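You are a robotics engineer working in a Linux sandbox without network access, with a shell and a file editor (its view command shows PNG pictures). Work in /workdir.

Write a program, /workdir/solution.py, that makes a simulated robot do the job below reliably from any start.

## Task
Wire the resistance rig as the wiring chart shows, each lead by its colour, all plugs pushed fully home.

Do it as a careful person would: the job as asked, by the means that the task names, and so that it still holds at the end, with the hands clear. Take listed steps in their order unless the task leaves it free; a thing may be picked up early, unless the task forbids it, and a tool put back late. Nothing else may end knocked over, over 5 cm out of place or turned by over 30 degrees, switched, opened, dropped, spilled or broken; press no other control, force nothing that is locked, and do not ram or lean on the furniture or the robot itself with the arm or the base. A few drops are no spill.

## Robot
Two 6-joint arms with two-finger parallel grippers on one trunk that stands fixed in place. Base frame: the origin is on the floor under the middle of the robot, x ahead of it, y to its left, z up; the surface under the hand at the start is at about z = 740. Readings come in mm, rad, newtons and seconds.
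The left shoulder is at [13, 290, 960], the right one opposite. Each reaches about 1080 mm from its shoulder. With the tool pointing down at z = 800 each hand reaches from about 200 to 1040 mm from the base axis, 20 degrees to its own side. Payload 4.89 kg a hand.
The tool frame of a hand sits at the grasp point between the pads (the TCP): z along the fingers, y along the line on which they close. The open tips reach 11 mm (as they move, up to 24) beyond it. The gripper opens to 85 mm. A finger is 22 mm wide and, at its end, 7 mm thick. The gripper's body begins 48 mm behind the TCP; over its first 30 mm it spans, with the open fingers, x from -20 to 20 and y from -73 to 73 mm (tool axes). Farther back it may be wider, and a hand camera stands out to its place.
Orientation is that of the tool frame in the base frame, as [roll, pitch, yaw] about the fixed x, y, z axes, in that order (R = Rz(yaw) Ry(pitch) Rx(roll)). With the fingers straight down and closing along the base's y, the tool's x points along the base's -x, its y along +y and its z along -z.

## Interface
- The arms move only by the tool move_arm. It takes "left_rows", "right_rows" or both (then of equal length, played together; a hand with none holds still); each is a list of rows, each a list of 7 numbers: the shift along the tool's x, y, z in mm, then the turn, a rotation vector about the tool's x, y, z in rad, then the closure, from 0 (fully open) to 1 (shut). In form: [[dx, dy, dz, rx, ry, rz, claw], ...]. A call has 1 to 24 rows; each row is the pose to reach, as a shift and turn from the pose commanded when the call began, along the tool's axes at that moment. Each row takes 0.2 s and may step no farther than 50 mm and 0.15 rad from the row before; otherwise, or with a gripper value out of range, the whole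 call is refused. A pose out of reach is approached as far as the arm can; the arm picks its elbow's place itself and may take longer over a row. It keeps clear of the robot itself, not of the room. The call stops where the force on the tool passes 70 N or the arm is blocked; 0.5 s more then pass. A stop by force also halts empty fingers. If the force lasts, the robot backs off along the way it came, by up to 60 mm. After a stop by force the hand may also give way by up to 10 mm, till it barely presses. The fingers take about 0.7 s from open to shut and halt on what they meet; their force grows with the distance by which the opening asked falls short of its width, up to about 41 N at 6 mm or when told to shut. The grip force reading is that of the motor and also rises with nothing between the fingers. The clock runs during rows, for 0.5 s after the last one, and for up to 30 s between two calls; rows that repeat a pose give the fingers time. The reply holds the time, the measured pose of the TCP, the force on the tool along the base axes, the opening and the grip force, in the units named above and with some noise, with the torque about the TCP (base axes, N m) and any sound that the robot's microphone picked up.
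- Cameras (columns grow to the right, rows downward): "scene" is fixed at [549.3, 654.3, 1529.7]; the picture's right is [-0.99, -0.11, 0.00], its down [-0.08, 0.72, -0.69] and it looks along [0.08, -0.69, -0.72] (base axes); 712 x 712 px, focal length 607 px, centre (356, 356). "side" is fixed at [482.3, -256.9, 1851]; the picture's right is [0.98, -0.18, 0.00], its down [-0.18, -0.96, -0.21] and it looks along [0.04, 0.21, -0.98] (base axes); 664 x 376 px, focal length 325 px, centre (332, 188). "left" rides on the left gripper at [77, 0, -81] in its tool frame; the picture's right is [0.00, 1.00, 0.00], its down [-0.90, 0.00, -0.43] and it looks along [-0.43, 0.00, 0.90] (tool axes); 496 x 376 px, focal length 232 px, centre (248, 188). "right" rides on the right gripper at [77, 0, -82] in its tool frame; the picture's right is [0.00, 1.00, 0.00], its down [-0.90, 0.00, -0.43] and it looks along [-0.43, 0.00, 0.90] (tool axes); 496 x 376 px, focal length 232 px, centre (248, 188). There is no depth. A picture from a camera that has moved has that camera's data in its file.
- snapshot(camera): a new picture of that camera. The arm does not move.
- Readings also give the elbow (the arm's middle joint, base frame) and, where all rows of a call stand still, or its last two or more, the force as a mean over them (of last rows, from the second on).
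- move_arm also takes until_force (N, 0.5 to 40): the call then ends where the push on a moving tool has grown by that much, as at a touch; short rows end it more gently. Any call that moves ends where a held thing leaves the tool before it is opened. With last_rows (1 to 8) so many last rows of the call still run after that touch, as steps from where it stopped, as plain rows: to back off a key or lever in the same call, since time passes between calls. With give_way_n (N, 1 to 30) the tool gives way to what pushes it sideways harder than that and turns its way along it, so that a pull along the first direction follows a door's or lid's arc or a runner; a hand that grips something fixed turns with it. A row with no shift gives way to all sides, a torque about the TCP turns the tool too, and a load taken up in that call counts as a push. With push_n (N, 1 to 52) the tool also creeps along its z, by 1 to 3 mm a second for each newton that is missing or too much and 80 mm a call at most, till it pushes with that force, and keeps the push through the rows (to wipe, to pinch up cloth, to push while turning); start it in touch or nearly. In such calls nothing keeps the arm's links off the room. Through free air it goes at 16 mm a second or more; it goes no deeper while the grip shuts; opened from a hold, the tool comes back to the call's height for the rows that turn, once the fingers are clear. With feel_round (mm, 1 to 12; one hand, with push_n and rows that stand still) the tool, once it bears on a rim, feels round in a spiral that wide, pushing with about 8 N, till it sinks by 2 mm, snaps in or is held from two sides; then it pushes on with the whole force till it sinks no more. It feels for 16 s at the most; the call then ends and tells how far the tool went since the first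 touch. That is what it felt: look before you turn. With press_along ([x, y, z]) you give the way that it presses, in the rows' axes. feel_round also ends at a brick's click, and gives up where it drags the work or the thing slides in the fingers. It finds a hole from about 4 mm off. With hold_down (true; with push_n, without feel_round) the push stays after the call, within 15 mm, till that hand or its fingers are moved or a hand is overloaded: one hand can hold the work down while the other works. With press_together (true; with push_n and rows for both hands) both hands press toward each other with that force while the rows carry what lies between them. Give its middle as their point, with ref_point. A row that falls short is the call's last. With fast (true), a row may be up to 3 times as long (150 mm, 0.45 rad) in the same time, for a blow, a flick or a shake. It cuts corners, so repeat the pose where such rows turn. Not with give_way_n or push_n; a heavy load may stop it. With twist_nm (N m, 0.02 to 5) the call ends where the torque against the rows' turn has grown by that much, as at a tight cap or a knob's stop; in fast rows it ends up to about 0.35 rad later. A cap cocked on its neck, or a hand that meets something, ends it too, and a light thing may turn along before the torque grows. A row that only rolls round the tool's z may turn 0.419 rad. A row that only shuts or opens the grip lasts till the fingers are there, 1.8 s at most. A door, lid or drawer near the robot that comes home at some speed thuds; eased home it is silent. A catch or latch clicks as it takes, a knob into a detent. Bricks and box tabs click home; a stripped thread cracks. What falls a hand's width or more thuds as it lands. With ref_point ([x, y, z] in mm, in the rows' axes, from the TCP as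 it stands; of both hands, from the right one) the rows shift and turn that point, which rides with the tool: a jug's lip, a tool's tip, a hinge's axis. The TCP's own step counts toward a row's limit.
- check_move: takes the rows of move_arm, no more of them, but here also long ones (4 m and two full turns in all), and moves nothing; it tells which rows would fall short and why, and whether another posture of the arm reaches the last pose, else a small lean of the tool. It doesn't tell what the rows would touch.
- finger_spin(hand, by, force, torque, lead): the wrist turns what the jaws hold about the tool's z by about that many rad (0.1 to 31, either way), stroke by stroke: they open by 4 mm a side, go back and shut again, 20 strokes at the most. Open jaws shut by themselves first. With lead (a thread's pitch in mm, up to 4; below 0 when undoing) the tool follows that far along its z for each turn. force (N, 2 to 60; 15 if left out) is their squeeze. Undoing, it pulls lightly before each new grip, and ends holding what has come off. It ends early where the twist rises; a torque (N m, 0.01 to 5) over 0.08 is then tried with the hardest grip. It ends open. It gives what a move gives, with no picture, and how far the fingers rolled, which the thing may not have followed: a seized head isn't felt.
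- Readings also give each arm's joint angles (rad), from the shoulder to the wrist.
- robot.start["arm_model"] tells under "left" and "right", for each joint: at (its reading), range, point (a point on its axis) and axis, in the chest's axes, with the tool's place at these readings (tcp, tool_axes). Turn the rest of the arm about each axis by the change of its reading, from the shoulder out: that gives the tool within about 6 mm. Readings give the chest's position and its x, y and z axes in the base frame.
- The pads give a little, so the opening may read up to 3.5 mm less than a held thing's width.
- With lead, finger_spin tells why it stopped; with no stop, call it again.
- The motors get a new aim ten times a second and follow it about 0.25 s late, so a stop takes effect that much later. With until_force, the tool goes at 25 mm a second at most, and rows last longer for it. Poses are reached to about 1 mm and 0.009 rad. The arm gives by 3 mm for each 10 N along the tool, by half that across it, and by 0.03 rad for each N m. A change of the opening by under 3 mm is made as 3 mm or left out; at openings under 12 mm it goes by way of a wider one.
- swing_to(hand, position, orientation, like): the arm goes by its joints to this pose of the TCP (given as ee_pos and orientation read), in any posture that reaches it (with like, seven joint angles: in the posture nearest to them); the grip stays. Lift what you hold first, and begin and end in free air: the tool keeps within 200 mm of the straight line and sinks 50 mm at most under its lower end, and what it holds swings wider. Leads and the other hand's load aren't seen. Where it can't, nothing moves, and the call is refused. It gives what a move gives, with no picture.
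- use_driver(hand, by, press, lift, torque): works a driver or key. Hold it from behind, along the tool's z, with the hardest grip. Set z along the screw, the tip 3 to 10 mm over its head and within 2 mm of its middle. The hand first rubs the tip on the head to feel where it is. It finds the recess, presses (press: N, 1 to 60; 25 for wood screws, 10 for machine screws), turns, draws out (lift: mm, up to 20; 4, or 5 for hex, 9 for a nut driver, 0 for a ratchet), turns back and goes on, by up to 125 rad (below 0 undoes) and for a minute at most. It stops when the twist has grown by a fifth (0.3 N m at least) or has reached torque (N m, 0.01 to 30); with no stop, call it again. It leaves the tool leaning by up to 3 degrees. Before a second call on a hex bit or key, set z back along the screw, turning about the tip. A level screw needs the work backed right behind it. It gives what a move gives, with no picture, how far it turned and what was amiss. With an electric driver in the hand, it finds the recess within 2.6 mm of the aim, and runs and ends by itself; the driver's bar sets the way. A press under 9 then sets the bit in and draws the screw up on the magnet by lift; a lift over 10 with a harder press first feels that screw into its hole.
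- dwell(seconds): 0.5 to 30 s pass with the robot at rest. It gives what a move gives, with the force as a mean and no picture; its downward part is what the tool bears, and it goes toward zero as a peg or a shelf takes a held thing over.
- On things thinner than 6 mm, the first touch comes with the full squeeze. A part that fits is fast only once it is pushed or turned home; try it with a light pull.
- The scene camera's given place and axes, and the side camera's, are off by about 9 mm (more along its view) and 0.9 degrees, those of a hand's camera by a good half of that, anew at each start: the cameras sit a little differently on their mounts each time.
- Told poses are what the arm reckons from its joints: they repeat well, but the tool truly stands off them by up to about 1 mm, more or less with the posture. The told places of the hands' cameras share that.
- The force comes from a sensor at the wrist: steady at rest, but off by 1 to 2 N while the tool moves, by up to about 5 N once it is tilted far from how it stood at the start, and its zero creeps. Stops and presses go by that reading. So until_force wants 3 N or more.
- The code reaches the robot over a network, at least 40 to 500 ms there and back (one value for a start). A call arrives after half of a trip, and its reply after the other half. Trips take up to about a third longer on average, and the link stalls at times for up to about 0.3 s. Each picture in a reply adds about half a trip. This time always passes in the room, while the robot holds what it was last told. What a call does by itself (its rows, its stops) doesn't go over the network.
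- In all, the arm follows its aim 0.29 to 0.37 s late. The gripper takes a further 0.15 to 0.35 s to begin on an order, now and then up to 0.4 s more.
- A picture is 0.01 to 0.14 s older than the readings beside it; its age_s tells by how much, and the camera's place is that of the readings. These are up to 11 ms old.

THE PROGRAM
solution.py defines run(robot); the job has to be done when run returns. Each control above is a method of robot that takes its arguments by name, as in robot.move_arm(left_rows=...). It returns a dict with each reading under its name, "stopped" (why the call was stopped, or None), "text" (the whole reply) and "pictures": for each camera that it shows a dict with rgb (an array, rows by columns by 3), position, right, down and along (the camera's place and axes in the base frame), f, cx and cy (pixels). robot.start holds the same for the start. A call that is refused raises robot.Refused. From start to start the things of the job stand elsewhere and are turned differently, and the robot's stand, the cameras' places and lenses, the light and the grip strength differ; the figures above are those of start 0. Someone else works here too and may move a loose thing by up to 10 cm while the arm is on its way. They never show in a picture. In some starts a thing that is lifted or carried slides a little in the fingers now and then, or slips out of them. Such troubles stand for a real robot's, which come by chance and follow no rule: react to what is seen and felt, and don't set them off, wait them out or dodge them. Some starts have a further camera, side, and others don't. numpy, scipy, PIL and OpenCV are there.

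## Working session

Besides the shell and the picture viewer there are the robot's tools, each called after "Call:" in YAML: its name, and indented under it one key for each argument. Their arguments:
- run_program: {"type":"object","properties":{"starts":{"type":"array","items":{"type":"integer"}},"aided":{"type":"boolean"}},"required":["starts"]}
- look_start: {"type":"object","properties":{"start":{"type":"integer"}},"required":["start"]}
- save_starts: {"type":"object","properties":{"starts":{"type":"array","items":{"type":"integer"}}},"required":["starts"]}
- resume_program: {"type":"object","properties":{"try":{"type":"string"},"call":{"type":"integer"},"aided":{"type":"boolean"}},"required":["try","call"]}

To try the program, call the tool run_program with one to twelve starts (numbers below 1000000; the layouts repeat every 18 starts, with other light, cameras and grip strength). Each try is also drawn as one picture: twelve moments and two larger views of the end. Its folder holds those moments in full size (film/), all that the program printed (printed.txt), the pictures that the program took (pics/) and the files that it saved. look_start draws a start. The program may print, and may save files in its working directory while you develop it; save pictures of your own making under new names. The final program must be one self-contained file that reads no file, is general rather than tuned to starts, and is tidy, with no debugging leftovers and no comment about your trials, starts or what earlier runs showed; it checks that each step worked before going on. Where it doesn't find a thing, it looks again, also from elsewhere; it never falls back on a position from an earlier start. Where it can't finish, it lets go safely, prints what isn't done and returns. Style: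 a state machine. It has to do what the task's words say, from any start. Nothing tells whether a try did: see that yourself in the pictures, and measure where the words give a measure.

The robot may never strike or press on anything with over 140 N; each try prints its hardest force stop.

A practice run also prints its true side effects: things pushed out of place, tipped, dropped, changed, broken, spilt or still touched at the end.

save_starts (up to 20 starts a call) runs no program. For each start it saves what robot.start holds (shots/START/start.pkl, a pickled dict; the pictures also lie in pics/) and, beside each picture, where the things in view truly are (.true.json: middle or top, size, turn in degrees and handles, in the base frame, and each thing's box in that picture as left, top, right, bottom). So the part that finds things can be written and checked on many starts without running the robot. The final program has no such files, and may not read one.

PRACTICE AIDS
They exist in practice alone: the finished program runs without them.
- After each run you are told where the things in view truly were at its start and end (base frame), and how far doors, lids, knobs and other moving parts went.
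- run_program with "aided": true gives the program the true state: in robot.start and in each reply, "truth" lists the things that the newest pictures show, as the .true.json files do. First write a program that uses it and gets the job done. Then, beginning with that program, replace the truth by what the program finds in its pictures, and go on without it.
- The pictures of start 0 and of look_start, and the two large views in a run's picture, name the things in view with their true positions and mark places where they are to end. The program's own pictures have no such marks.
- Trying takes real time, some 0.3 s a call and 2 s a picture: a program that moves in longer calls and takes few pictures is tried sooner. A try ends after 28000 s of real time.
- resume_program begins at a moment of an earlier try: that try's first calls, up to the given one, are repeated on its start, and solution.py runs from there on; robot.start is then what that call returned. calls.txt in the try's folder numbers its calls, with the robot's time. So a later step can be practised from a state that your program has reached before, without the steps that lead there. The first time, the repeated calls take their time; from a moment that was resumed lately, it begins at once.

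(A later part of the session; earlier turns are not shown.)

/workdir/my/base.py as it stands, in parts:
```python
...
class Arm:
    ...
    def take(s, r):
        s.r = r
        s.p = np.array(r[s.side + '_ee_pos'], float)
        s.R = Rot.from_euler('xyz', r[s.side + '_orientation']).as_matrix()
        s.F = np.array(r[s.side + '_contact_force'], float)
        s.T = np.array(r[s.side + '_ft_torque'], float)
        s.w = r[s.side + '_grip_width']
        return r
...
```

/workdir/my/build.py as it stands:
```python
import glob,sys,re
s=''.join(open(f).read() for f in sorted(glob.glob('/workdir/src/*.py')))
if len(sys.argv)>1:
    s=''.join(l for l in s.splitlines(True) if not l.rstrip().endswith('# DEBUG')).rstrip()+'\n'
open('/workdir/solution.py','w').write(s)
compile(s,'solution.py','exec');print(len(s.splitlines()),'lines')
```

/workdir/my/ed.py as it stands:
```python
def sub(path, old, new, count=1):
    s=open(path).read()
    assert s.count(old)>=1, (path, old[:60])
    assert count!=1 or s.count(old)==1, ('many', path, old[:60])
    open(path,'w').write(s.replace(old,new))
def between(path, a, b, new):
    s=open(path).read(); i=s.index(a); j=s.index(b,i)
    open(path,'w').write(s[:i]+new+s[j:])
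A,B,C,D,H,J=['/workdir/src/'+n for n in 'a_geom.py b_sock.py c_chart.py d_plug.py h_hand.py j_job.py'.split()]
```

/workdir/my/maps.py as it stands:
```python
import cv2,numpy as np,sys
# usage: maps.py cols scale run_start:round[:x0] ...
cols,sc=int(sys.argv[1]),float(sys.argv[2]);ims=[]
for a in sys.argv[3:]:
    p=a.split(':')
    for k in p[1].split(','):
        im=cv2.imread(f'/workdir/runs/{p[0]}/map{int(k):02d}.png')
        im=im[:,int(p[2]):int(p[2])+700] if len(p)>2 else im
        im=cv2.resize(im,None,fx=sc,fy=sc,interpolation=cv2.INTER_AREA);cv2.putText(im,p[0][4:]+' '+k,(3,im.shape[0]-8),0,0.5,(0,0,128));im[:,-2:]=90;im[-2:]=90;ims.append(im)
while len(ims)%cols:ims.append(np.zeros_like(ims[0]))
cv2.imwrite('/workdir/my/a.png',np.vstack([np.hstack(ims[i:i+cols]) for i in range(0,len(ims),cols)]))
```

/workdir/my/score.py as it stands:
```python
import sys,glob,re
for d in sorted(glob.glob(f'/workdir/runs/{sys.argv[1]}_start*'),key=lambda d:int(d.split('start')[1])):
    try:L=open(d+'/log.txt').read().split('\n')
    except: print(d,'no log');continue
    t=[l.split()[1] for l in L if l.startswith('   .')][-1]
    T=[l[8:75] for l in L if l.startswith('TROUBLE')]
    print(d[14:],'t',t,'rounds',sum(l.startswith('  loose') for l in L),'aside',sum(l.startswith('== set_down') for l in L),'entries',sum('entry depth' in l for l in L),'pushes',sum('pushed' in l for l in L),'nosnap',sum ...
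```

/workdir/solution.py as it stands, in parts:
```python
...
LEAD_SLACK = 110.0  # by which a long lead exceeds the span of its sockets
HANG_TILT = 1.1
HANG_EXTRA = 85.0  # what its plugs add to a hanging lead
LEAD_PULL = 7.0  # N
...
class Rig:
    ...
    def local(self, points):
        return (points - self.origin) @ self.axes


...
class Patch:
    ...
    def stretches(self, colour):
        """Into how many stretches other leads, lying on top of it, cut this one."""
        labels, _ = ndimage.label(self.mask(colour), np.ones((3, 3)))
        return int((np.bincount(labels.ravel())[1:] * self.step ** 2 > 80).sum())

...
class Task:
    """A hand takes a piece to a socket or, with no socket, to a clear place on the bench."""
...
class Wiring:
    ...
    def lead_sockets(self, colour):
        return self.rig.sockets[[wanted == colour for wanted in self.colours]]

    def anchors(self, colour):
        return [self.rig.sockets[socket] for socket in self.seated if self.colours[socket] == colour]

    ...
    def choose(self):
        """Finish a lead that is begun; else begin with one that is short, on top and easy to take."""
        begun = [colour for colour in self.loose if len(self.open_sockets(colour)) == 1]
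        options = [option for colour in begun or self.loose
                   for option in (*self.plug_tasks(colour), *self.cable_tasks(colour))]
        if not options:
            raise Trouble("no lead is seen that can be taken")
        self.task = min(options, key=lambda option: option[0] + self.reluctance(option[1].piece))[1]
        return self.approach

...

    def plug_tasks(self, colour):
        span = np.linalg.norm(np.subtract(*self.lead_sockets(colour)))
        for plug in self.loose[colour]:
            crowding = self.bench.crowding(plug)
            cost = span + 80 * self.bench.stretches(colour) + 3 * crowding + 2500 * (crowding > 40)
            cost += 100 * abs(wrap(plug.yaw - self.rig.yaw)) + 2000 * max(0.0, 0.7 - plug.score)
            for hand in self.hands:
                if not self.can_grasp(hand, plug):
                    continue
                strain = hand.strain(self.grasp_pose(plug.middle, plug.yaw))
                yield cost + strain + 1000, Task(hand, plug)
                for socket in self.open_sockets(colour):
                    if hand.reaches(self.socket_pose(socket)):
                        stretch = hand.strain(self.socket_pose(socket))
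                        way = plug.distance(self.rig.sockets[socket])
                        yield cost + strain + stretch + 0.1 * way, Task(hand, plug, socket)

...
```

```bash
cd /workdir && cp -r src my/src_017; python3 my/score.py 017 | cut -c1-100 && python3 my/stat.py 017 | grep -e '!' -e 'F@' -e 'F ' -e ' A' -e start -e SNAP -e '- ' | sed 's/ s0:.*//' | cut -c1-190
```

```text
017_start33 t 767.7 rounds 11 aside 1 entries 13 pushes 10 nosnap 0
017_start35 t 861.6 rounds 16 aside 2 entries 12 pushes 11 nosnap 1 
     lay_out stopped in row 2 (right hand): the force on the tool change 
     grasp the fingers came down on something 
     grasp the fingers came down on something 
     approach there is no room for the fingers at the red lead
017_start37 t 889.1 rounds 15 aside 2 entries 15 pushes 10 nosnap 0 
     lay_out stopped in row 7 (right hand): the force on the tool change 
     approach the black lead is not where it was seen 
     carry stopped in row 4 (left hand): the held thing left the tool; t
017_start38 t 845.2 rounds 13 aside 2 entries 13 pushes 10 nosnap 0 
     approach there is no room for the fingers at the black lead
017_start39 t 721.8 rounds 10 aside 0 entries 13 pushes 10 nosnap 0
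017_start42 t 716.6 rounds 10 aside 0 entries 13 pushes 10 nosnap 0
017_start44 t 746.4 rounds 11 aside 1 entries 10 pushes 10 nosnap 0
017_start45 t 780.4 rounds 10 aside 0 entries 12 pushes 10 nosnap 0
017_start46 t 897.0 rounds 13 aside 2 entries 13 pushes 10 nosnap 0 
     carry stopped in row 4 (left hand): the held thing left the tool; t
017_start47 t 865.8 rounds 14 aside 2 entries 13 pushes 11 nosnap 1 
     grasp the fingers do not hold the green lead as they should 
     approach there is no room for the fingers at the black lead
017_start48 t 871.3 rounds 14 aside 3 entries 11 pushes 10 nosnap 0 
     carry stopped in row 2 (right hand): the held thing left the tool; 
017_start52 t 875.4 rounds 11 aside 1 entries 13 pushes 13 nosnap 3
017_start33 
9 lgre- L >None 
017_start35 
7 rbla- L >None 
10 rred- L >None !lay_out 
11 rred- !grasp 
12 rred- !grasp !approach 
14 rred- L >None 
15 lred2 L >2 x+1.0 y+0.4 p+0.08 e7.7[-0.1 -0.5] P-4.1F P0.3T@-0.04 
017_start37 
5 rgre9 L >6 x+0.4 y-0.5 p+0.01 e-0.3[0.5 -0.3] e3.8[0.1 -6. ] felt A 
8 rred2 L >2 !lay_out 
9 rbla7 L >7 x-1.1 y-0.5 p+0.01 e0.5[-0.1 -1. ] e12.6[0.1 -1.7] felt P-0.3T@-0.03 !approach 
11 lbla- 
12 lbla1 !carry 
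017_start38 
7 lgre6 L >6 x-0.3 y-0.3 p-0.01 e0.2[0.2 0.2] e2.0[-5.3 3.3] felt A 
9 rgre9 x+1.1 y-1.0 p+0.05 e9.7[0. -0.8] P1.0T@-0.01 !approach 
11 lbla- L >None 
017_start39 
017_start42 
017_start44 
6 rgre9 x-5.7 y-0.2 p+0.00 A 
017_start45 
017_start46 
2 lblu5 x-3.3 y-0.7 p+0.01 A 
3 lblu5 !carry 
10 rgre- 
017_start47 
8 rgre- !grasp 
9 rgre- 
10 rgre9 x-0.7 y+0.6 p+0.14 e4.9[-0.1 2.2] e7.0[-0.2 -1.7] felt P-1.2F@-0.03 P1.7T@0.01 !approach 
13 lbla- 
017_start48 
6 rblu8 !carry 
7 rblu- 
10 rgre- 
12 rbla- L >None 
017_start52 
2 lyel3 x-0.0 y-1.8 p+0.07 e-0.1[0.1 -0.4] e8.1[-1.1 0.3] felt P-8.9F P-5.0F@0.09 P-10.5F@0.13 P-0.3T@0.04 
9 lbla1 L >1 x+4.2 y-1.5 p+0.03 A 
```

```bash
cd /workdir && grep -B4 "TROUBLE grasp" runs/017_start35/log.txt | cut -c1-140; grep -B7 "TROUBLE carry" runs/017_start48/log.txt runs/017_start46/log.txt runs/017_start37/log.txt -h | cut -c1-130 | grep -v -e swell -e misfit; python3 my/maps.py 3 0.4 017_start35:10,11,12,13,14 017_start48:6,7 017_start37:9,10; python3 - <<'E'
import cv2,glob,numpy as np
a=cv2.imread('my/a.png')
ims=[cv2.imread(sorted(glob.glob(f'runs/017_start{s}/pics/*scene.png'))[-1])[170:570,60:560] for s in (42,37,35)]
b=np.hstack(ims);b=cv2.resize(b,(a.shape[1],int(b.shape[0]*a.shape[1]/b.shape[1])))
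cv2.imwrite('my/a.png',np.vstack([a,b]))
E
```

```text
  hover [ 550.4 -259.4  742.9] -0.48 moved [ 4.5 -1.8 -4.5] crowd 53.0 score 0.0
== grasp ('right', 'red', None)
   . 532.8 r to 546 -257 811|-0.48 0.15 err -0.1 -0.4 0.3|-0.006 -0.000 F 0 1 -0 w 22.0  
   . 535.6 r to 546 -257 766|-0.48 0.15 err 0.7 -0.2 2.6|-0.006 -0.000 F 0 0 0 w 22.0 {'until_force': 6} stopped in row 9 (right hand): the 
TROUBLE grasp the fingers came down on something
--
  hover [ 577.4 -159.3  742.9] -0.565 moved [ 1.7  2.2 -4.5] crowd 55.0 score 0.0
== grasp ('right', 'red', None)
   . 544.1 r to 574 -157 811|-0.56 0.15 err 0.5 0.3 -0.0|-0.001 -0.001 F 0 1 0 w 22.0  
   . 546.9 r to 574 -157 766|-0.56 0.15 err 1.3 -0.2 3.0|-0.001 -0.001 F 1 0 1 w 22.0 {'until_force': 6} stopped in row 9 (right hand): the 
TROUBLE grasp the fingers came down on something
  hover [ 594.3 -346.   747.3] -0.778 moved [-0.  -0.2  0. ] crowd 0.0 score 0.9853033
== grasp ('right', 'blue', 8)
   . 306.9 r to 591 -343 811|-0.78 0.15 err -0.4 0.2 0.1|-0.003 -0.002 F 1 1 0 w 22.4  
   . 309.5 r to 591 -343 766|-0.78 0.15 err -0.9 -0.0 -0.0|-0.003 -0.002 F 1 1 1 w 22.4 {'until_force': 6} 
   . 311.3 r to 591 -343 766|-0.78 0.15 err -0.9 -0.0 -0.1|-0.003 -0.002 F 1 1 1 w 12.9  
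== carry ('right', 'blue', 8)
   . 313.4 r to 592 -346 858|-0.78 0.15 err -1.5 1.9 -55.5|-0.003 -0.002 F 0 0 -0 w 0.0 {'until_force': 7.0} stopped in row 2 (rig
TROUBLE carry stopped in row 2 (right hand): the held thing left the tool; the commanded pose is now the measured one
--
  hover [535.   33.6 747.4] 0.791 moved [-0.6 -0.8  0. ] crowd 0.0 score 0.9676484
== grasp ('left', 'blue', 5)
   . 161.3 l to 532 30 811|0.79 0.15 err -0.4 0.0 -0.0|-0.004 -0.002 F 1 0 -1 w 22.4  
   . 164.1 l to 532 30 766|0.79 0.15 err -0.0 -0.3 0.2|-0.004 -0.002 F -0 1 0 w 22.4 {'until_force': 6} 
   . 166.2 l to 532 30 766|0.79 0.15 err -0.1 -0.3 0.2|-0.004 -0.002 F -0 0 0 w 12.4  
== carry ('left', 'blue', 5)
   . 170.5 l to 539 33 858|0.79 0.15 err -0.4 -0.4 -2.2|-0.004 -0.002 F 0 0 -1 w 0.0 {'until_force': 7.0} stopped in row 4 (left h
TROUBLE carry stopped in row 4 (left hand): the held thing left the tool; the commanded pose is now the measured one
--
  hover [704.4 147.7 747.5] -0.107 moved [-0.9  0.4  0. ] crowd 0.0 score 0.8897176
== grasp ('left', 'black', 1)
   . 588.2 l to 700 148 811|-0.11 0.15 err -0.2 0.8 0.1|-0.001 0.006 F 0 0 -0 w 21.7  
   . 590.7 l to 700 148 766|-0.11 0.15 err 0.3 0.7 -0.1|-0.001 0.004 F 0 0 -1 w 21.7 {'until_force': 6} 
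   . 592.4 l to 700 148 766|-0.11 0.15 err 0.3 0.7 0.0|-0.001 0.004 F -0 0 -1 w 12.7  
== carry ('left', 'black', 1)
   . 595.9 l to 700 158 858|-0.11 0.15 err -0.2 -1.6 -17.8|-0.001 0.006 F 0 0 -1 w 0.0 {'until_force': 7.0} stopped in row 4 (left
TROUBLE carry stopped in row 4 (left hand): the held thing left the tool; the commanded pose is now the measured one
```

View /workdir/my/a.png

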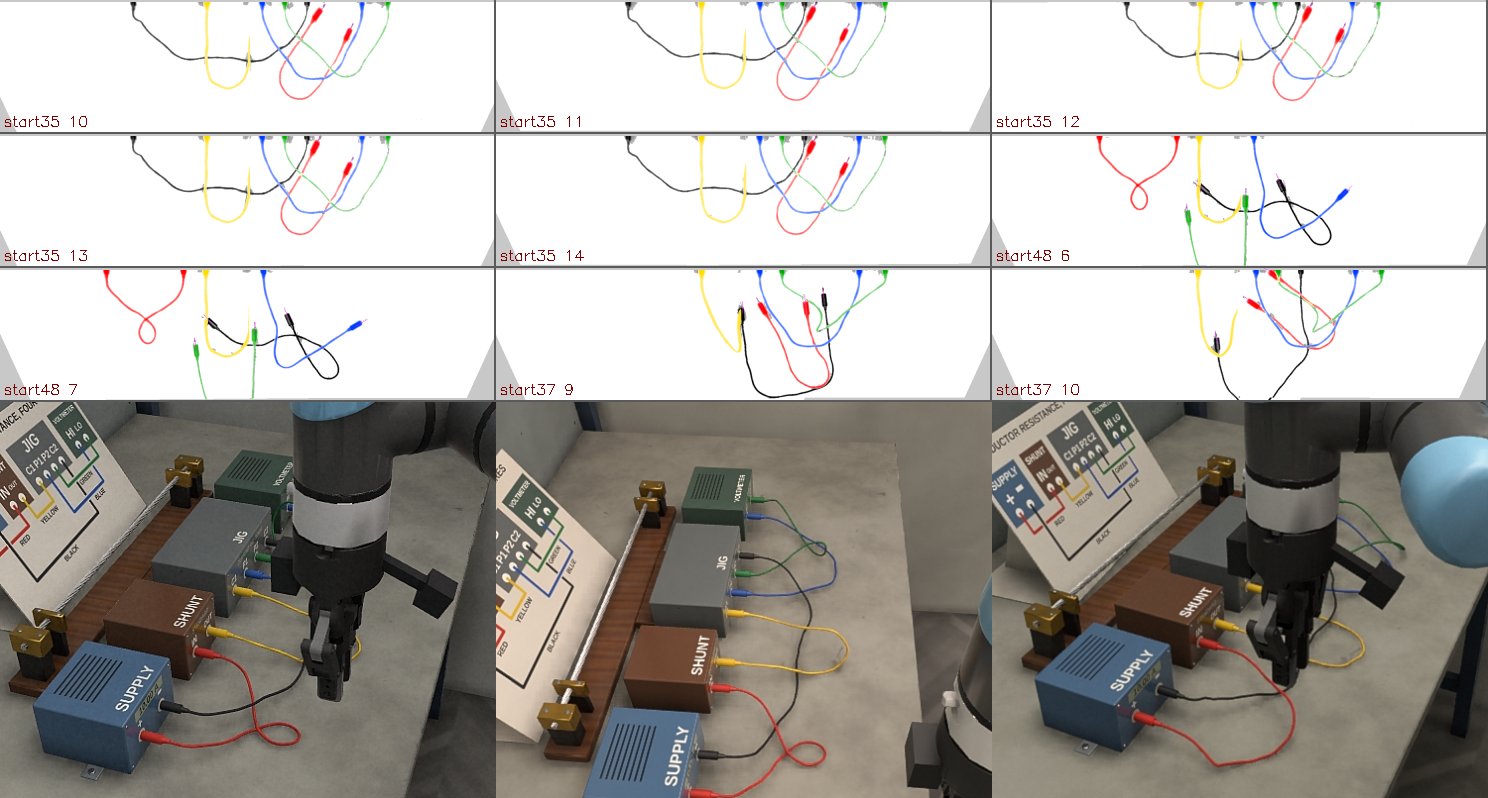

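```bash
cd /workdir/my && cat > e4.py <<'E'
from ed import *
sub(J,'''        """Finish a lead that is begun; else begin with one that is short, on top and easy to take."""
''','''        """Finish a lead that is begun; else begin with one that is short, on top, easy to take and buries little."""
''')
sub(J,'''    def plug_tasks(self, colour):
        span = np.linalg.norm(np.subtract(*self.lead_sockets(colour)))
        for plug in self.loose[colour]:
            crowding = self.bench.crowding(plug)
            cost = span + 80 * self.bench.stretches(colour) + 3 * crowding + 2500 * (crowding > 40)
''','''    def lead_cost(self, colour):
        """The cost of seating this lead next: its span, the leads on top of it, and the plugs its loop will bury."""
        low, high = np.sort(self.rig.local(self.lead_sockets(colour))[:, 1])
        others = [self.rig.local(plug.middle) for other in self.loose if other != colour for plug in self.loose[other]]
        buried = sum(ahead > -LOOP_DEPTH and low - 20 < left < high + 20 for ahead, left, _ in others)
        return high - low + 80 * self.bench.stretches(colour) + 200 * buried * (not self.anchors(colour))

    def plug_tasks(self, colour):
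        """Ways to take a plug to a socket, or to where the other hand can take it over."""
        for plug in self.loose[colour]:
            crowding = self.bench.crowding(plug)
            cost = self.lead_cost(colour) + 3 * crowding + 2500 * (crowding > 40)
''')
sub(J,'yield cost + strain + 1000, Task(hand, plug)','yield cost + strain + 320, Task(hand, plug)')
sub(A,'''HANG_TILT = 1.1
''','''LOOP_DEPTH = 230.0  # to which a seated lead reaches out from the panels
HANG_TILT = 1.1
''')
E
python3 e4.py; cd ..; python3 my/build.py final && awk 'length>120{print FILENAME": "FNR": "length}' solution.py; python3 my/build.py
```

```text
1206 lines
1252 lines
```

Call:
run_program:
  starts: [55,53,40,41,62,63,50,70,66,65,57,64]

```text
start 55: the program ran to its end; ended at 1117 s after 462 calls; force stops 0; side effects: none; picture: runs/018_start55/film.png
truly, at the start (base frame, mm): red patch lead middle [569.0, -104.0, 744.0]; red banana plug middle [711.0, -110.0, 746.0], turned -109.0 degrees; red banana plug middle [673.0, -190.0, 746.0], turned -114.0 degrees; yellow patch lead middle [584.0, 211.0, 743.0]; yellow banana plug middle [719.0, 247.0, 746.0], turned -95.0 degrees; yellow banana plug middle [710.0, 147.0, 747.0], turned -99.0 degrees; black patch lead middle [601.0, -157.0, 742.0]; black banana plug middle [732.0, -31.0, 746.0], turned -86.0 degrees; black banana plug middle [768.0, -238.0, 746.0], turned -81.0 degrees; blue patch lead middle [599.0, -445.0, 743.0]; blue banana plug middle [711.0, -363.0, 746.0], turned -73.0 degrees; blue banana plug middle [738.0, -449.0, 746.0], turned -73.0 degrees; green patch lead middle [638.0, 111.0, 743.0]; green banana plug middle [743.0, 202.0, 746.0], turned -73.0 degrees; green banana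 plug middle [777.0, 116.0, 746.0], turned -69.0 degrees
truly, at the end (base frame, mm): red patch lead middle [746.0, 223.0, 759.0]; red banana plug middle [834.0, 126.0, 776.0], turned -90.0 degrees; red banana plug middle [834.0, 305.0, 776.0], turned 89.0 degrees; yellow patch lead middle [710.0, 29.0, 773.0]; yellow banana plug middle [834.0, -37.0, 776.0], turned -90.0 degrees; yellow banana plug middle [834.0, 74.0, 776.0], turned 90.0 degrees; black patch lead middle [728.0, 31.0, 759.0]; black banana plug middle [834.0, 245.0, 776.0], turned -90.0 degrees; black banana plug middle [834.0, -193.0, 776.0], turned -90.0 degrees; blue patch lead middle [718.0, -200.0, 766.0]; blue banana plug middle [834.0, -320.0, 776.0], turned -90.0 degrees; blue banana plug middle [834.0, -89.0, 776.0], turned 89.0 degrees; green patch lead middle [737.0, -257.0, 771.0]; green banana plug middle [834.0, -380.0, 776.0], turned -95.0 degrees; green banana plug middle [834.0, -141.0, 776.0], turned -90.0 degrees
The green plug does not go home; it is taken out to be grasped anew.
The green plug does not go home; it is taken out to be grasped anew.
The rig is wired as the chart shows, and all plugs are home.

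start 53: the program ran to its end; ended at 1021 s after 423 calls; force stops 0; side effects: none; picture: runs/018_start53/film.png
truly, at the start (base frame, mm): red patch lead middle [503.0, -193.0, 743.0]; red banana plug middle [641.0, -203.0, 746.0], turned -113.0 degrees; red banana plug middle [606.0, -286.0, 746.0], turned -113.0 degrees; yellow patch lead middle [452.0, 323.0, 743.0]; yellow banana plug middle [591.0, 327.0, 746.0], turned -107.0 degrees; yellow banana plug middle [564.0, 241.0, 746.0], turned -107.0 degrees; black patch lead middle [467.0, -1.0, 743.0]; black banana plug middle [582.0, 141.0, 746.0], turned -75.0 degrees; black banana plug middle [643.0, -59.0, 746.0], turned -74.0 degrees; blue patch lead middle [501.0, -450.0, 743.0]; blue banana plug middle [607.0, -360.0, 746.0], turned -68.0 degrees; blue banana plug middle [640.0, -444.0, 746.0], turned -68.0 degrees; green patch lead middle [481.0, 48.0, 744.0]; green banana plug middle [606.0, 78.0, 746.0], turned -97.0 degrees; green banana plug middle [616.0, -16.0, 746.0], turned -101.0 degrees
truly, at the end (base frame, mm): red patch lead middle [585.0, 197.0, 784.0]; red banana plug middle [684.0, 126.0, 776.0], turned -90.0 degrees; red banana plug middle [684.0, 305.0, 776.0], turned 89.0 degrees; yellow patch lead middle [555.0, 20.0, 754.0]; yellow banana plug middle [684.0, 74.0, 776.0], turned -90.0 degrees; yellow banana plug middle [684.0, -37.0, 776.0], turned -90.0 degrees; black patch lead middle [577.0, 35.0, 759.0]; black banana plug middle [684.0, 245.0, 776.0], turned -90.0 degrees; black banana plug middle [684.0, -193.0, 776.0], turned -90.0 degrees; blue patch lead middle [566.0, -201.0, 754.0]; blue banana plug middle [684.0, -89.0, 776.0], turned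 -90.0 degrees; blue banana plug middle [684.0, -320.0, 776.0], turned -90.0 degrees; green patch lead middle [595.0, -275.0, 761.0]; green banana plug middle [684.0, -380.0, 776.0], turned -91.0 degrees; green banana plug middle [684.0, -141.0, 776.0], turned -89.0 degrees
carry: stopped in row 2 (right hand): the held thing left the tool; the commanded pose is now the measured one
The rig is wired as the chart shows, and all plugs are home.

start 40: the program ran to its end; ended at 828 s after 360 calls; force stops 0; side effects: none; picture: runs/018_start40/film.png
truly, at the start (base frame, mm): red patch lead middle [425.0, -127.0, 743.0]; red banana plug middle [548.0, -62.0, 746.0], turned -81.0 degrees; red banana plug middle [562.0, -152.0, 746.0], turned -81.0 degrees; yellow patch lead middle [426.0, 214.0, 743.0]; yellow banana plug middle [526.0, 300.0, 746.0], turned -73.0 degrees; yellow banana plug middle [576.0, 205.0, 746.0], turned -79.0 degrees; black patch lead middle [461.0, -59.0, 743.0]; black banana plug middle [571.0, 78.0, 746.0], turned -69.0 degrees; black banana plug middle [646.0, -118.0, 746.0], turned -69.0 degrees; blue patch lead middle [477.0, -344.0, 743.0]; blue banana plug middle [609.0, -303.0, 746.0], turned -91.0 degrees; blue banana plug middle [607.0, -393.0, 746.0], turned -91.0 degrees; green patch lead middle [486.0, 210.0, 744.0]; green banana plug middle [622.0, 247.0, 746.0], turned -88.0 degrees; green banana plug middle [612.0, 158.0, 746.0], turned -92.0 degrees
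truly, at the end (base frame, mm): red patch lead middle [576.0, 281.0, 767.0]; red banana plug middle [684.0, 176.0, 776.0], turned -90.0 degrees; red banana plug middle [684.0, 355.0, 776.0], turned 89.0 degrees; yellow patch lead middle [562.0, 73.0, 775.0]; yellow banana plug middle [684.0, 13.0, 776.0], turned 90.0 degrees; yellow banana plug middle [684.0, 124.0, 776.0], turned -90.0 degrees; black patch lead middle [573.0, 76.0, 757.0]; black banana plug middle [684.0, 295.0, 776.0], turned -90.0 degrees; black banana plug middle [684.0, -143.0, 776.0], turned -90.0 degrees; blue patch lead middle [566.0, -151.0, 757.0]; blue banana plug middle [684.0, -270.0, 776.0], turned -90.0 degrees; blue banana plug middle [684.0, -39.0, 776.0], turned 89.0 degrees; green patch lead middle [565.0, -211.0, 761.0]; green banana plug middle [684.0, -91.0, 776.0], turned -90.0 degrees; green banana plug middle [684.0, -330.0, 776.0], turned -90.0 degrees
grasp: the fingers do not hold the green lead as they should
The rig is wired as the chart shows, and all plugs are home.

start 41: the program ran to its end; ended at 970 s after 398 calls; force stops 2, the hardest at 110 N; side effects: none; picture: runs/018_start41/film.png
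truly, at the start (base frame, mm): red patch lead middle [539.0, -237.0, 744.0]; red banana plug middle [671.0, -199.0, 746.0], turned -91.0 degrees; red banana plug middle [669.0, -287.0, 746.0], turned -93.0 degrees; yellow patch lead middle [585.0, 224.0, 743.0]; yellow banana plug middle [677.0, 327.0, 746.0], turned -61.0 degrees; yellow banana plug middle [722.0, 249.0, 746.0], turned -61.0 degrees; black patch lead middle [557.0, -77.0, 742.0]; black banana plug middle [698.0, 22.0, 746.0], turned -91.0 degrees; black banana plug middle [718.0, -156.0, 746.0], turned -83.0 degrees; blue patch lead middle [589.0, -311.0, 743.0]; blue banana plug middle [712.0, -249.0, 746.0], turned -83.0 degrees; blue banana plug middle [727.0, -339.0, 746.0], turned -83.0 degrees; green patch lead middle [600.0, 96.0, 743.0]; green banana plug middle [711.0, 182.0, 746.0], turned -69.0 degrees; green banana plug middle [737.0, 99.0, 746.0], turned -72.0 degrees
truly, at the end (base frame, mm): red patch lead middle [683.0, 198.0, 770.0]; red banana plug middle [784.0, 126.0, 776.0], turned -90.0 degrees; red banana plug middle [784.0, 305.0, 776.0], turned 89.0 degrees; yellow patch lead middle [663.0, 34.0, 784.0]; yellow banana plug middle [784.0, -37.0, 776.0], turned 90.0 degrees; yellow banana plug middle [784.0, 74.0, 776.0], turned -90.0 degrees; black patch lead middle [681.0, 35.0, 755.0]; black banana plug middle [784.0, 245.0, 776.0], turned -90.0 degrees; black banana plug middle [784.0, -193.0, 776.0], turned -90.0 degrees; blue patch lead middle [670.0, -213.0, 763.0]; blue banana plug middle [784.0, -320.0, 776.0], turned 90.0 degrees; blue banana plug middle [784.0, -89.0, 776.0], turned -90.0 degrees; green patch lead middle [670.0, -268.0, 765.0]; green banana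 plug middle [784.0, -380.0, 776.0], turned 90.0 degrees; green banana plug middle [784.0, -141.0, 776.0], turned -90.0 degrees
approach: there is no room for the fingers at the black lead
lay_out: stopped in row 4 (left hand): the force on the tool changed by as much as was asked; the commanded pose now lies on the row's line, as far along as the tool got
approach: there is no room for the fingers at the black lead
approach: there is no room for the fingers at the black lead
The rig is wired as the chart shows, and all plugs are home.

start 62: the program ran to its end; ended at 842 s after 360 calls; force stops 0; side effects: none; picture: runs/018_start62/film.png
truly, at the start (base frame, mm): red patch lead middle [642.0, -162.0, 743.0]; red banana plug middle [757.0, -103.0, 746.0], turned -84.0 degrees; red banana plug middle [786.0, -184.0, 746.0], turned -85.0 degrees; yellow patch lead middle [696.0, 286.0, 743.0]; yellow banana plug middle [826.0, 334.0, 746.0], turned -89.0 degrees; yellow banana plug middle [828.0, 244.0, 746.0], turned -89.0 degrees; black patch lead middle [652.0, 0.0, 742.0]; black banana plug middle [763.0, 148.0, 746.0], turned -70.0 degrees; black banana plug middle [825.0, -50.0, 746.0], turned -76.0 degrees; blue patch lead middle [698.0, -338.0, 743.0]; blue banana plug middle [831.0, -299.0, 746.0], turned -92.0 degrees; blue banana plug middle [827.0, -389.0, 746.0], turned -92.0 degrees; green patch lead middle [710.0, 228.0, 743.0]; green banana plug middle [836.0, 285.0, 746.0], turned -84.0 degrees; green banana plug middle [845.0, 195.0, 746.0], turned -84.0 degrees
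truly, at the end (base frame, mm): red patch lead middle [760.0, 312.0, 758.0]; red banana plug middle [884.0, 226.0, 776.0], turned -90.0 degrees; red banana plug middle [884.0, 405.0, 776.0], turned 90.0 degrees; yellow patch lead middle [755.0, 123.0, 755.0]; yellow banana plug middle [884.0, 174.0, 776.0], turned -90.0 degrees; yellow banana plug middle [884.0, 63.0, 776.0], turned -90.0 degrees; black patch lead middle [774.0, 120.0, 760.0]; black banana plug middle [884.0, 345.0, 776.0], turned -90.0 degrees; black banana plug middle [884.0, -93.0, 776.0], turned -90.0 degrees; blue patch lead middle [764.0, -104.0, 755.0]; blue banana plug middle [884.0, 11.0, 776.0], turned -90.0 degrees; blue banana plug middle [884.0, -220.0, 776.0], turned -90.0 degrees; green patch lead middle [766.0, -159.0, 756.0]; green banana plug middle [884.0, -41.0, 776.0], turned -90.0 degrees; green banana plug middle [884.0, -280.0, 776.0], turned -90.0 degrees
The rig is wired as the chart shows, and all plugs are home.

start 63: the program ran to its end; ended at 762 s after 356 calls; force stops 0; side effects: none; picture: runs/018_start63/film.png
truly, at the start (base frame, mm): red patch lead middle [476.0, 15.0, 744.0]; red banana plug middle [613.0, -7.0, 746.0], turned -116.0 degrees; red banana plug middle [570.0, -85.0, 746.0], turned -119.0 degrees; yellow patch lead middle [499.0, 279.0, 743.0]; yellow banana plug middle [630.0, 327.0, 746.0], turned -89.0 degrees; yellow banana plug middle [631.0, 236.0, 746.0], turned -89.0 degrees; black patch lead middle [505.0, -27.0, 742.0]; black banana plug middle [671.0, 51.0, 746.0], turned -100.0 degrees; black banana plug middle [635.0, -156.0, 746.0], turned -100.0 degrees; blue patch lead middle [580.0, -400.0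, 743.0]; blue banana plug middle [664.0, -289.0, 746.0], turned -56.0 degrees; blue banana plug middle [714.0, -364.0, 746.0], turned -56.0 degrees; green patch lead middle [489.0, 205.0, 743.0]; green banana plug middle [603.0, 285.0, 746.0], turned -74.0 degrees; green banana plug middle [628.0, 199.0, 746.0], turned -74.0 degrees
truly, at the end (base frame, mm): red patch lead middle [611.0, 325.0, 758.0]; red banana plug middle [734.0, 226.0, 776.0], turned -90.0 degrees; red banana plug middle [734.0, 405.0, 776.0], turned 89.0 degrees; yellow patch lead middle [606.0, 115.0, 753.0]; yellow banana plug middle [734.0, 174.0, 776.0], turned -90.0 degrees; yellow banana plug middle [734.0, 63.0, 776.0], turned -90.0 degrees; black patch lead middle [636.0, 139.0, 762.0]; black banana plug middle [734.0, -93.0, 776.0], turned -90.0 degrees; black banana plug middle [734.0, 345.0, 776.0], turned -90.0 degrees; blue patch lead middle [618.0, -99.0, 762.0]; blue banana plug middle [734.0, -220.0, 776.0], turned -90.0 degrees; blue banana plug middle [734.0, 11.0, 776.0], turned 89.0 degrees; green patch lead middle [620.0, -169.0, 767.0]; green banana plug middle [734.0, -280.0, 776.0], turned 91.0 degrees; green banana plug middle [734.0, -41.0, 776.0], turned -90.0 degrees
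The rig is wired as the chart shows, and all plugs are home.

start 50: the program ran to its end; ended at 727 s after 354 calls; force stops 0; side effects: none; picture: runs/018_start50/film.png
truly, at the start (base frame, mm): red patch lead middle [496.0, -266.0, 743.0]; red banana plug middle [620.0, -204.0, 746.0], turned -82.0 degrees; red banana plug middle [632.0, -293.0, 746.0], turned -82.0 degrees; yellow patch lead middle [560.0, 307.0, 743.0]; yellow banana plug middle [695.0, 338.0, 746.0], turned -96.0 degrees; yellow banana plug middle [686.0, 249.0, 746.0], turned -96.0 degrees; black patch lead middle [478.0, -59.0, 743.0]; black banana plug middle [606.0, 81.0, 747.0], turned -77.0 degrees; black banana plug middle [644.0, -141.0, 746.0], turned -81.0 degrees; blue patch lead middle [483.0, -429.0, 743.0]; blue banana plug middle [599.0, -352.0, 746.0], turned -75.0 degrees; blue banana plug middle [622.0, -440.0, 746.0], turned -75.0 degrees; green patch lead middle [527.0, 109.0, 743.0]; green banana plug middle [665.0, 111.0, 746.0], turned -107.0 degrees; green banana plug middle [638.0, 25.0, 746.0], turned -108.0 degrees
truly, at the end (base frame, mm): red patch lead middle [622.0, 229.0, 768.0]; red banana plug middle [734.0, 126.0, 776.0], turned -90.0 degrees; red banana plug middle [734.0, 305.0, 776.0], turned 89.0 degrees; yellow patch lead middle [607.0, 29.0, 771.0]; yellow banana plug middle [734.0, -37.0, 776.0], turned -90.0 degrees; yellow banana plug middle [734.0, 74.0, 776.0], turned 90.0 degrees; black patch lead middle [629.0, 24.0, 757.0]; black banana plug middle [734.0, 245.0, 776.0], turned -90.0 degrees; black banana plug middle [734.0, -193.0, 776.0], turned -90.0 degrees; blue patch lead middle [614.0, -203.0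, 755.0]; blue banana plug middle [734.0, -89.0, 776.0], turned -90.0 degrees; blue banana plug middle [734.0, -320.0, 776.0], turned -90.0 degrees; green patch lead middle [619.0, -267.0, 764.0]; green banana plug middle [734.0, -380.0, 776.0], turned 90.0 degrees; green banana plug middle [734.0, -141.0, 776.0], turned -90.0 degrees
approach: there is no room for the fingers at the black lead
The rig is wired as the chart shows, and all plugs are home.

start 70: the program ran to its end; ended at 808 s after 377 calls; force stops 0; side effects: none; picture: runs/018_start70/film.png
truly, at the start (base frame, mm): red patch lead middle [563.0, -107.0, 742.0]; red banana plug middle [697.0, -49.0, 746.0], turned -76.0 degrees; red banana plug middle [689.0, -127.0, 746.0], turned -80.0 degrees; yellow patch lead middle [561.0, 399.0, 742.0]; yellow banana plug middle [700.0, 403.0, 746.0], turned -107.0 degrees; yellow banana plug middle [673.0, 317.0, 746.0], turned -107.0 degrees; black patch lead middle [591.0, 178.0, 745.0]; black banana plug middle [775.0, 210.0, 746.0], turned -117.0 degrees; black banana plug middle [680.0, 23.0, 746.0], turned -117.0 degrees; blue patch lead middle [610.0, -218.0, 743.0]; blue banana plug middle [745.0, -184.0, 746.0], turned -89.0 degrees; blue banana plug middle [736.0, -273.0, 746.0], turned -95.0 degrees; green patch lead middle [536.0, 224.0, 742.0]; green banana plug middle [670.0, 263.0, 746.0], turned -92.0 degrees; green banana plug middle [666.0, 173.0, 746.0], turned -92.0 degrees
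truly, at the end (base frame, mm): red patch lead middle [734.0, 345.0, 770.0]; red banana plug middle [834.0, 276.0, 776.0], turned -90.0 degrees; red banana plug middle [834.0, 455.0, 776.0], turned 90.0 degrees; yellow patch lead middle [705.0, 165.0, 754.0]; yellow banana plug middle [834.0, 224.0, 776.0], turned -90.0 degrees; yellow banana plug middle [834.0, 113.0, 776.0], turned -90.0 degrees; black patch lead middle [729.0, 180.0, 761.0]; black banana plug middle [834.0, 395.0, 776.0], turned -90.0 degrees; black banana plug middle [834.0, -43.0, 776.0], turned -90.0 degrees; blue patch lead middle [718.0, -44.0, 762.0]; blue banana plug middle [834.0, 61.0, 776.0], turned -90.0 degrees; blue banana plug middle [834.0, -170.0, 776.0], turned -90.0 degrees; green patch lead middle [720.0, -118.0, 766.0]; green banana plug middle [834.0, -230.0, 776.0], turned 90.0 degrees; green banana plug middle [834.0, 9.0, 776.0], turned -90.0 degrees
lay_out: stopped in row 5 (left hand): the force on the tool changed by as much as was asked; the commanded pose now lies on the row's line, as far along as the tool got
The rig is wired as the chart shows, and all plugs are home.

start 66: the program ran to its end; ended at 780 s after 379 calls; force stops 0; side effects: none; picture: runs/018_start66/film.png
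truly, at the start (base frame, mm): red patch lead middle [537.0, -293.0, 744.0]; red banana plug middle [675.0, -269.0, 746.0], turned -98.0 degrees; red banana plug middle [659.0, -358.0, 746.0], turned -98.0 degrees; yellow patch lead middle [446.0, 193.0, 742.0]; yellow banana plug middle [560.0, 273.0, 746.0], turned -74.0 degrees; yellow banana plug middle [585.0, 186.0, 746.0], turned -74.0 degrees; black patch lead middle [500.0, -137.0, 743.0]; black banana plug middle [644.0, -11.0, 746.0], turned -83.0 degrees; black banana plug middle [652.0, -213.0, 746.0], turned -79.0 degrees; blue patch lead middle [451.0, -376.0, 742.0]; blue banana plug middle [578.0, -318.0, 746.0], turned -87.0 degrees; blue banana plug middle [586.0, -409.0, 746.0], turned -86.0 degrees; green patch lead middle [417.0, -25.0, 741.0]; green banana plug middle [542.0, 42.0, 746.0], turned -83.0 degrees; green banana plug middle [552.0, -60.0, 746.0], turned -81.0 degrees
truly, at the end (base frame, mm): red patch lead middle [615.0, 179.0, 766.0]; red banana plug middle [734.0, 76.0, 776.0], turned -90.0 degrees; red banana plug middle [734.0, 255.0, 776.0], turned 90.0 degrees; yellow patch lead middle [624.0, -7.0, 788.0]; yellow banana plug middle [734.0, -87.0, 776.0], turned -90.0 degrees; yellow banana plug middle [734.0, 24.0, 776.0], turned 90.0 degrees; black patch lead middle [624.0, -24.0, 764.0]; black banana plug middle [734.0, 195.0, 776.0], turned -90.0 degrees; black banana plug middle [734.0, -243.0, 776.0], turned 90.0 degrees; blue patch lead middle [622.0, -266.0, 762.0]; blue banana plug middle [734.0, -370.0, 776.0], turned 90.0 degrees; blue banana plug middle [734.0, -139.0, 776.0], turned -90.0 degrees; green patch lead middle [616.0, -304.0, 757.0]; green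 banana plug middle [734.0, -191.0, 776.0], turned -90.0 degrees; green banana plug middle [734.0, -430.0, 776.0], turned -90.0 degrees
grasp: the fingers came down on something
lay_out: stopped in row 10 (right hand): the force on the tool changed by as much as was asked; the commanded pose now lies on the row's line, as far along as the tool got
The rig is wired as the chart shows, and all plugs are home.

start 65: the program ran to its end; ended at 879 s after 375 calls; force stops 0; side effects: none; picture: runs/018_start65/film.png
truly, at the start (base frame, mm): red patch lead middle [504.0, -21.0, 743.0]; red banana plug middle [634.0, 28.0, 746.0], turned -88.0 degrees; red banana plug middle [637.0, -61.0, 746.0], turned -88.0 degrees; yellow patch lead middle [510.0, 456.0, 742.0]; yellow banana plug middle [649.0, 466.0, 746.0], turned -105.0 degrees; yellow banana plug middle [625.0, 379.0, 746.0], turned -105.0 degrees; black patch lead middle [582.0, 2.0, 742.0]; black banana plug middle [724.0, 118.0, 746.0], turned -86.0 degrees; black banana plug middle [740.0, -91.0, 746.0], turned -86.0 degrees; blue patch lead middle [526.0, -258.0, 743.0]; blue banana plug middle [652.0, -201.0, 746.0], turned -85.0 degrees; blue banana plug middle [661.0, -290.0, 746.0], turned -85.0 degrees; green patch lead middle [491.0, 215.0, 742.0]; green banana plug middle [626.0, 246.0, 746.0], turned -96.0 degrees; green banana plug middle [617.0, 157.0, 746.0], turned -96.0 degrees
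truly, at the end (base frame, mm): red patch lead middle [663.0, 375.0, 766.0]; red banana plug middle [784.0, 276.0, 776.0], turned -90.0 degrees; red banana plug middle [784.0, 455.0, 776.0], turned 90.0 degrees; yellow patch lead middle [655.0, 168.0, 755.0]; yellow banana plug middle [784.0, 224.0, 776.0], turned -90.0 degrees; yellow banana plug middle [784.0, 113.0, 776.0], turned -90.0 degrees; black patch lead middle [676.0, 173.0, 762.0]; black banana plug middle [784.0, 395.0, 776.0], turned -90.0 degrees; black banana plug middle [784.0, -43.0, 776.0], turned -90.0 degrees; blue patch lead middle [668.0, -51.0, 766.0]; blue banana plug middle [784.0, -170.0, 776.0], turned -91.0 degrees; blue banana plug middle [784.0, 61.0, 776.0], turned 89.0 degrees; green patch lead middle [673.0, -119.0, 767.0]; green banana plug middle [784.0, -230.0, 776.0], turned 90.0 degrees; green banana plug middle [784.0, 9.0, 776.0], turned -90.0 degrees
approach: the black lead is not where it was seen
The rig is wired as the chart shows, and all plugs are home.

start 57: the program ran to its end; ended at 818 s after 383 calls; force stops 0; side effects: none; picture: runs/018_start57/film.png
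truly, at the start (base frame, mm): red patch lead middle [486.0, -194.0, 743.0]; red banana plug middle [616.0, -146.0, 746.0], turned -89.0 degrees; red banana plug middle [618.0, -236.0, 746.0], turned -89.0 degrees; yellow patch lead middle [444.0, 272.0, 743.0]; yellow banana plug middle [582.0, 287.0, 746.0], turned -103.0 degrees; yellow banana plug middle [562.0, 199.0, 746.0], turned -103.0 degrees; black patch lead middle [458.0, -219.0, 742.0]; black banana plug middle [606.0, -110.0, 746.0], turned -89.0 degrees; black banana plug middle [611.0, -320.0, 746.0], turned -89.0 degrees; blue patch lead middle [487.0, -497.0, 743.0]; blue banana plug middle [614.0, -442.0, 746.0], turned -85.0 degrees; blue banana plug middle [621.0, -531.0, 746.0], turned -85.0 degrees; green patch lead middle [461.0, 137.0, 743.0]; green banana plug middle [600.0, 136.0, 746.0], turned -109.0 degrees; green banana plug middle [570.0, 51.0, 746.0], turned -109.0 degrees
truly, at the end (base frame, mm): red patch lead middle [564.0, 178.0, 766.0]; red banana plug middle [684.0, 76.0, 776.0], turned -90.0 degrees; red banana plug middle [684.0, 255.0, 776.0], turned 90.0 degrees; yellow patch lead middle [559.0, -25.0, 774.0]; yellow banana plug middle [684.0, -87.0, 776.0], turned 90.0 degrees; yellow banana plug middle [684.0, 24.0, 776.0], turned -90.0 degrees; black patch lead middle [576.0, -22.0, 764.0]; black banana plug middle [684.0, -243.0, 776.0], turned -90.0 degrees; black banana plug middle [684.0, 195.0, 776.0], turned 90.0 degrees; blue patch lead middle [568.0, -246.0, 764.0]; blue banana plug middle [684.0, -370.0, 776.0], turned -90.0 degrees; blue banana plug middle [684.0, -139.0, 776.0], turned 90.0 degrees; green patch lead middle [576.0, -325.0, 762.0];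 green banana plug middle [684.0, -430.0, 776.0], turned 90.0 degrees; green banana plug middle [684.0, -191.0, 776.0], turned -90.0 degrees
grasp: the fingers do not hold the green lead as they should
choose: no lead is seen that can be taken
approach: there is no room for the fingers at the green lead
The rig is wired as the chart shows, and all plugs are home.

start 64: the program ran to its end; ended at 710 s after 339 calls; force stops 0; side effects: none; picture: runs/018_start64/film.png
truly, at the start (base frame, mm): red patch lead middle [544.0, -118.0, 743.0]; red banana plug middle [660.0, -43.0, 746.0], turned -82.0 degrees; red banana plug middle [682.0, -132.0, 746.0], turned -77.0 degrees; yellow patch lead middle [413.0, 306.0, 740.0]; yellow banana plug middle [533.0, 374.0, 746.0], turned -79.0 degrees; yellow banana plug middle [550.0, 287.0, 746.0], turned -79.0 degrees; black patch lead middle [497.0, 42.0, 743.0]; black banana plug middle [669.0, 114.0, 746.0], turned -102.0 degrees; black banana plug middle [616.0, -100.0, 746.0], turned -103.0 degrees; blue patch lead middle [539.0, -306.0, 743.0]; blue banana plug middle [640.0, -211.0, 746.0], turned -66.0 degrees; blue banana plug middle [677.0, -293.0, 746.0], turned -66.0 degrees; green patch lead middle [512.0, 256.0, 743.0]; green banana plug middle [650.0, 253.0, 746.0], turned -111.0 degrees; green banana plug middle [617.0, 169.0, 746.0], turned -111.0 degrees
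truly, at the end (base frame, mm): red patch lead middle [618.0, 377.0, 768.0]; red banana plug middle [734.0, 276.0, 776.0], turned -90.0 degrees; red banana plug middle [734.0, 455.0, 776.0], turned 89.0 degrees; yellow patch lead middle [606.0, 165.0, 756.0]; yellow banana plug middle [734.0, 224.0, 776.0], turned -90.0 degrees; yellow banana plug middle [734.0, 113.0, 776.0], turned -90.0 degrees; black patch lead middle [624.0, 173.0, 763.0]; black banana plug middle [734.0, 395.0, 776.0], turned -90.0 degrees; black banana plug middle [734.0, -43.0, 776.0], turned -90.0 degrees; blue patch lead middle [616.0, -50.0, 762.0]; blue banana plug middle [734.0, -170.0, 776.0], turned -90.0 degrees; blue banana plug middle [734.0, 61.0, 776.0], turned 90.0 degrees; green patch lead middle [619.0, -122.0, 764.0]; green banana plug middle [734.0, -230.0, 776.0], turned 90.0 degrees; green banana plug middle [734.0, 9.0, 776.0], turned -90.0 degrees
approach: there is no room for the fingers at the black lead
The rig is wired as the chart shows, and all plugs are home.
```

```bash
cd /workdir && cp -r src my/src_018; grep -n "stopped" runs/018_start41/log.txt | grep -v "changed by as much" | cut -c1-260; n=$(grep -n "stopped" runs/018_start41/log.txt | grep -v "changed by as much" | head -1 | cut -d: -f1); sed -n "$((n-12)),$((n+14))p" runs/018_start41/log.txt | cut -c1-175
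```

```text
88:   . 145.6 r to 764 -38 796|0.00 0.14 err 6.8 1.0 1.0|-0.014 -0.033 F -2 1 1 w 12.8 {'push_n': 11.0, 'feel_round': 6, 'press_along': [-0.9904901555666435, -0.0036209883376705156, 0.1375359595488565]} stopped in row 3 (right hand): it sank and bears again, o
356:   . 548.7 l to 626 252 1061|-0.00 0.00 err 32.7 -123.1 -139.9|0.027 0.058 F 13 -12 -21 w 36.0  stopped in row 6 (left hand): the force on the tool passed its limit at 110 N (the reading
357:   . 548.7 r to 625 -328 1061|-0.00 0.00 err -49.7 -80.5 7.8|0.000 -0.012 F 0 1 -0 w 22.4  stopped in row 6 (left hand): the force on the tool passed its limit at 110 N (the reading
375:   . 560.4 l to 636 202 1046|-0.00 0.00 err 60.2 -108.3 -94.0|-0.064 0.066 F 8 -17 -24 w 24.8  stopped in row 5 (left hand): the force on the tool passed its limit at 96 N (the readings
376:   . 560.4 r to 636 -278 1046|-0.00 0.00 err -73.1 -138.0 19.9|0.001 -0.005 F 1 1 0 w 22.4  stopped in row 5 (left hand): the force on the tool passed its limit at 96 N (the readings
   . 123.2 r to 576 -95 766|-1.24 0.15 err 0.2 -0.2 0.0|-0.000 -0.003 F -0 0 0 w 12.8  
== carry ('right', 'yellow', 4)
   . 128.0 r to 584 -89 858|-1.24 0.15 err -0.0 -0.7 -0.1|-0.000 -0.003 F -0 -1 -0 w 12.8 {'until_force': 7.0} 
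   . 132.7 r to 655 -37 881|-0.00 0.15 err 0.5 -0.3 0.1|-0.003 0.001 F -1 0 -0 w 12.8 {'until_force': 7.0} 
   . 135.8 r to 655 -37 831|-0.00 0.15 err 0.5 -0.2 -0.1|-0.003 0.001 F -1 0 0 w 12.8 {'until_force': 7.0} 
== align ('right', 'yellow', 4)
  swell -0.0
  held change [-1.02  1.07  0.    0.07  0.  ] misfit 0.014
== enter ('right', 'yellow', 4)
   . 139.3 r to 755 -38 796|-0.00 0.14 err 0.0 -0.7 -0.5|-0.005 0.004 F -1 0 0 w 12.8  
   . 141.9 r to 770 -38 796|-0.00 0.14 err -5.5 0.9 0.0|0.002 0.001 F -2 3 1 w 12.8 {'until_force': 7.0} stopped in row 8 (right hand): the force on the tool changed by as muc
  entry depth 4.5 off [1.2 0.1]
   . 145.6 r to 764 -38 796|0.00 0.14 err 6.8 1.0 1.0|-0.014 -0.033 F -2 1 1 w 12.8 {'push_n': 11.0, 'feel_round': 6, 'press_along': [-0.9904901555666435, -0.00362098833767051
  entry depth 10.7 off [ 1.4 -0.1] felt
== push_home ('right', 'yellow', 4)
   . 148.6 r to 790 -37 796|-0.00 0.14 err -12.7 0.1 0.0|-0.001 -0.027 F -5 -1 -1 w 12.8 {'until_force': 24.0} stopped in row 10 (right hand): the force on the tool changed by
  pushed -1.2 True 0.0
== let_go_of_plug ('right', 'yellow', 4)
   . 149.9 r to 777 -37 796|-0.00 0.11 err -0.3 0.1 -0.5|0.000 0.016 F -4 -1 0 w 12.8  
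   . 152.1 r to 777 -37 796|-0.00 0.13 err 0.9 0.4 1.1|0.000 0.008 F -1 1 0 w 22.4  
   . 154.0 r to 772 -36 882|-0.00 0.13 err -0.3 -0.3 -0.4|0.000 0.000 F -0 1 -0 w 22.4  
== inspect ('right', 'yellow', 4)
   . 157.1 l to 636 202 1046|-0.00 0.00 err 0.3 0.1 -0.4|0.000 -0.002 F -1 1 1 w 21.6  
   . 157.1 r to 636 -278 1046|-0.00 0.00 err 0.4 -0.3 -0.6|0.000 -0.002 F 0 1 -0 w 22.4  
  loose red [-127. -161.] -0.00 s0.87 c0; red [-128. -249.] -0.00 s0.86 c0; green [-62. 134.] 0.26 s0.73 c0; green [-87. 218.] 0.39 s0.72 c0; blue [ -84. -211.] 0.13 s0.84 c0;
== choose None
== approach ('right', 'red', 2)
```

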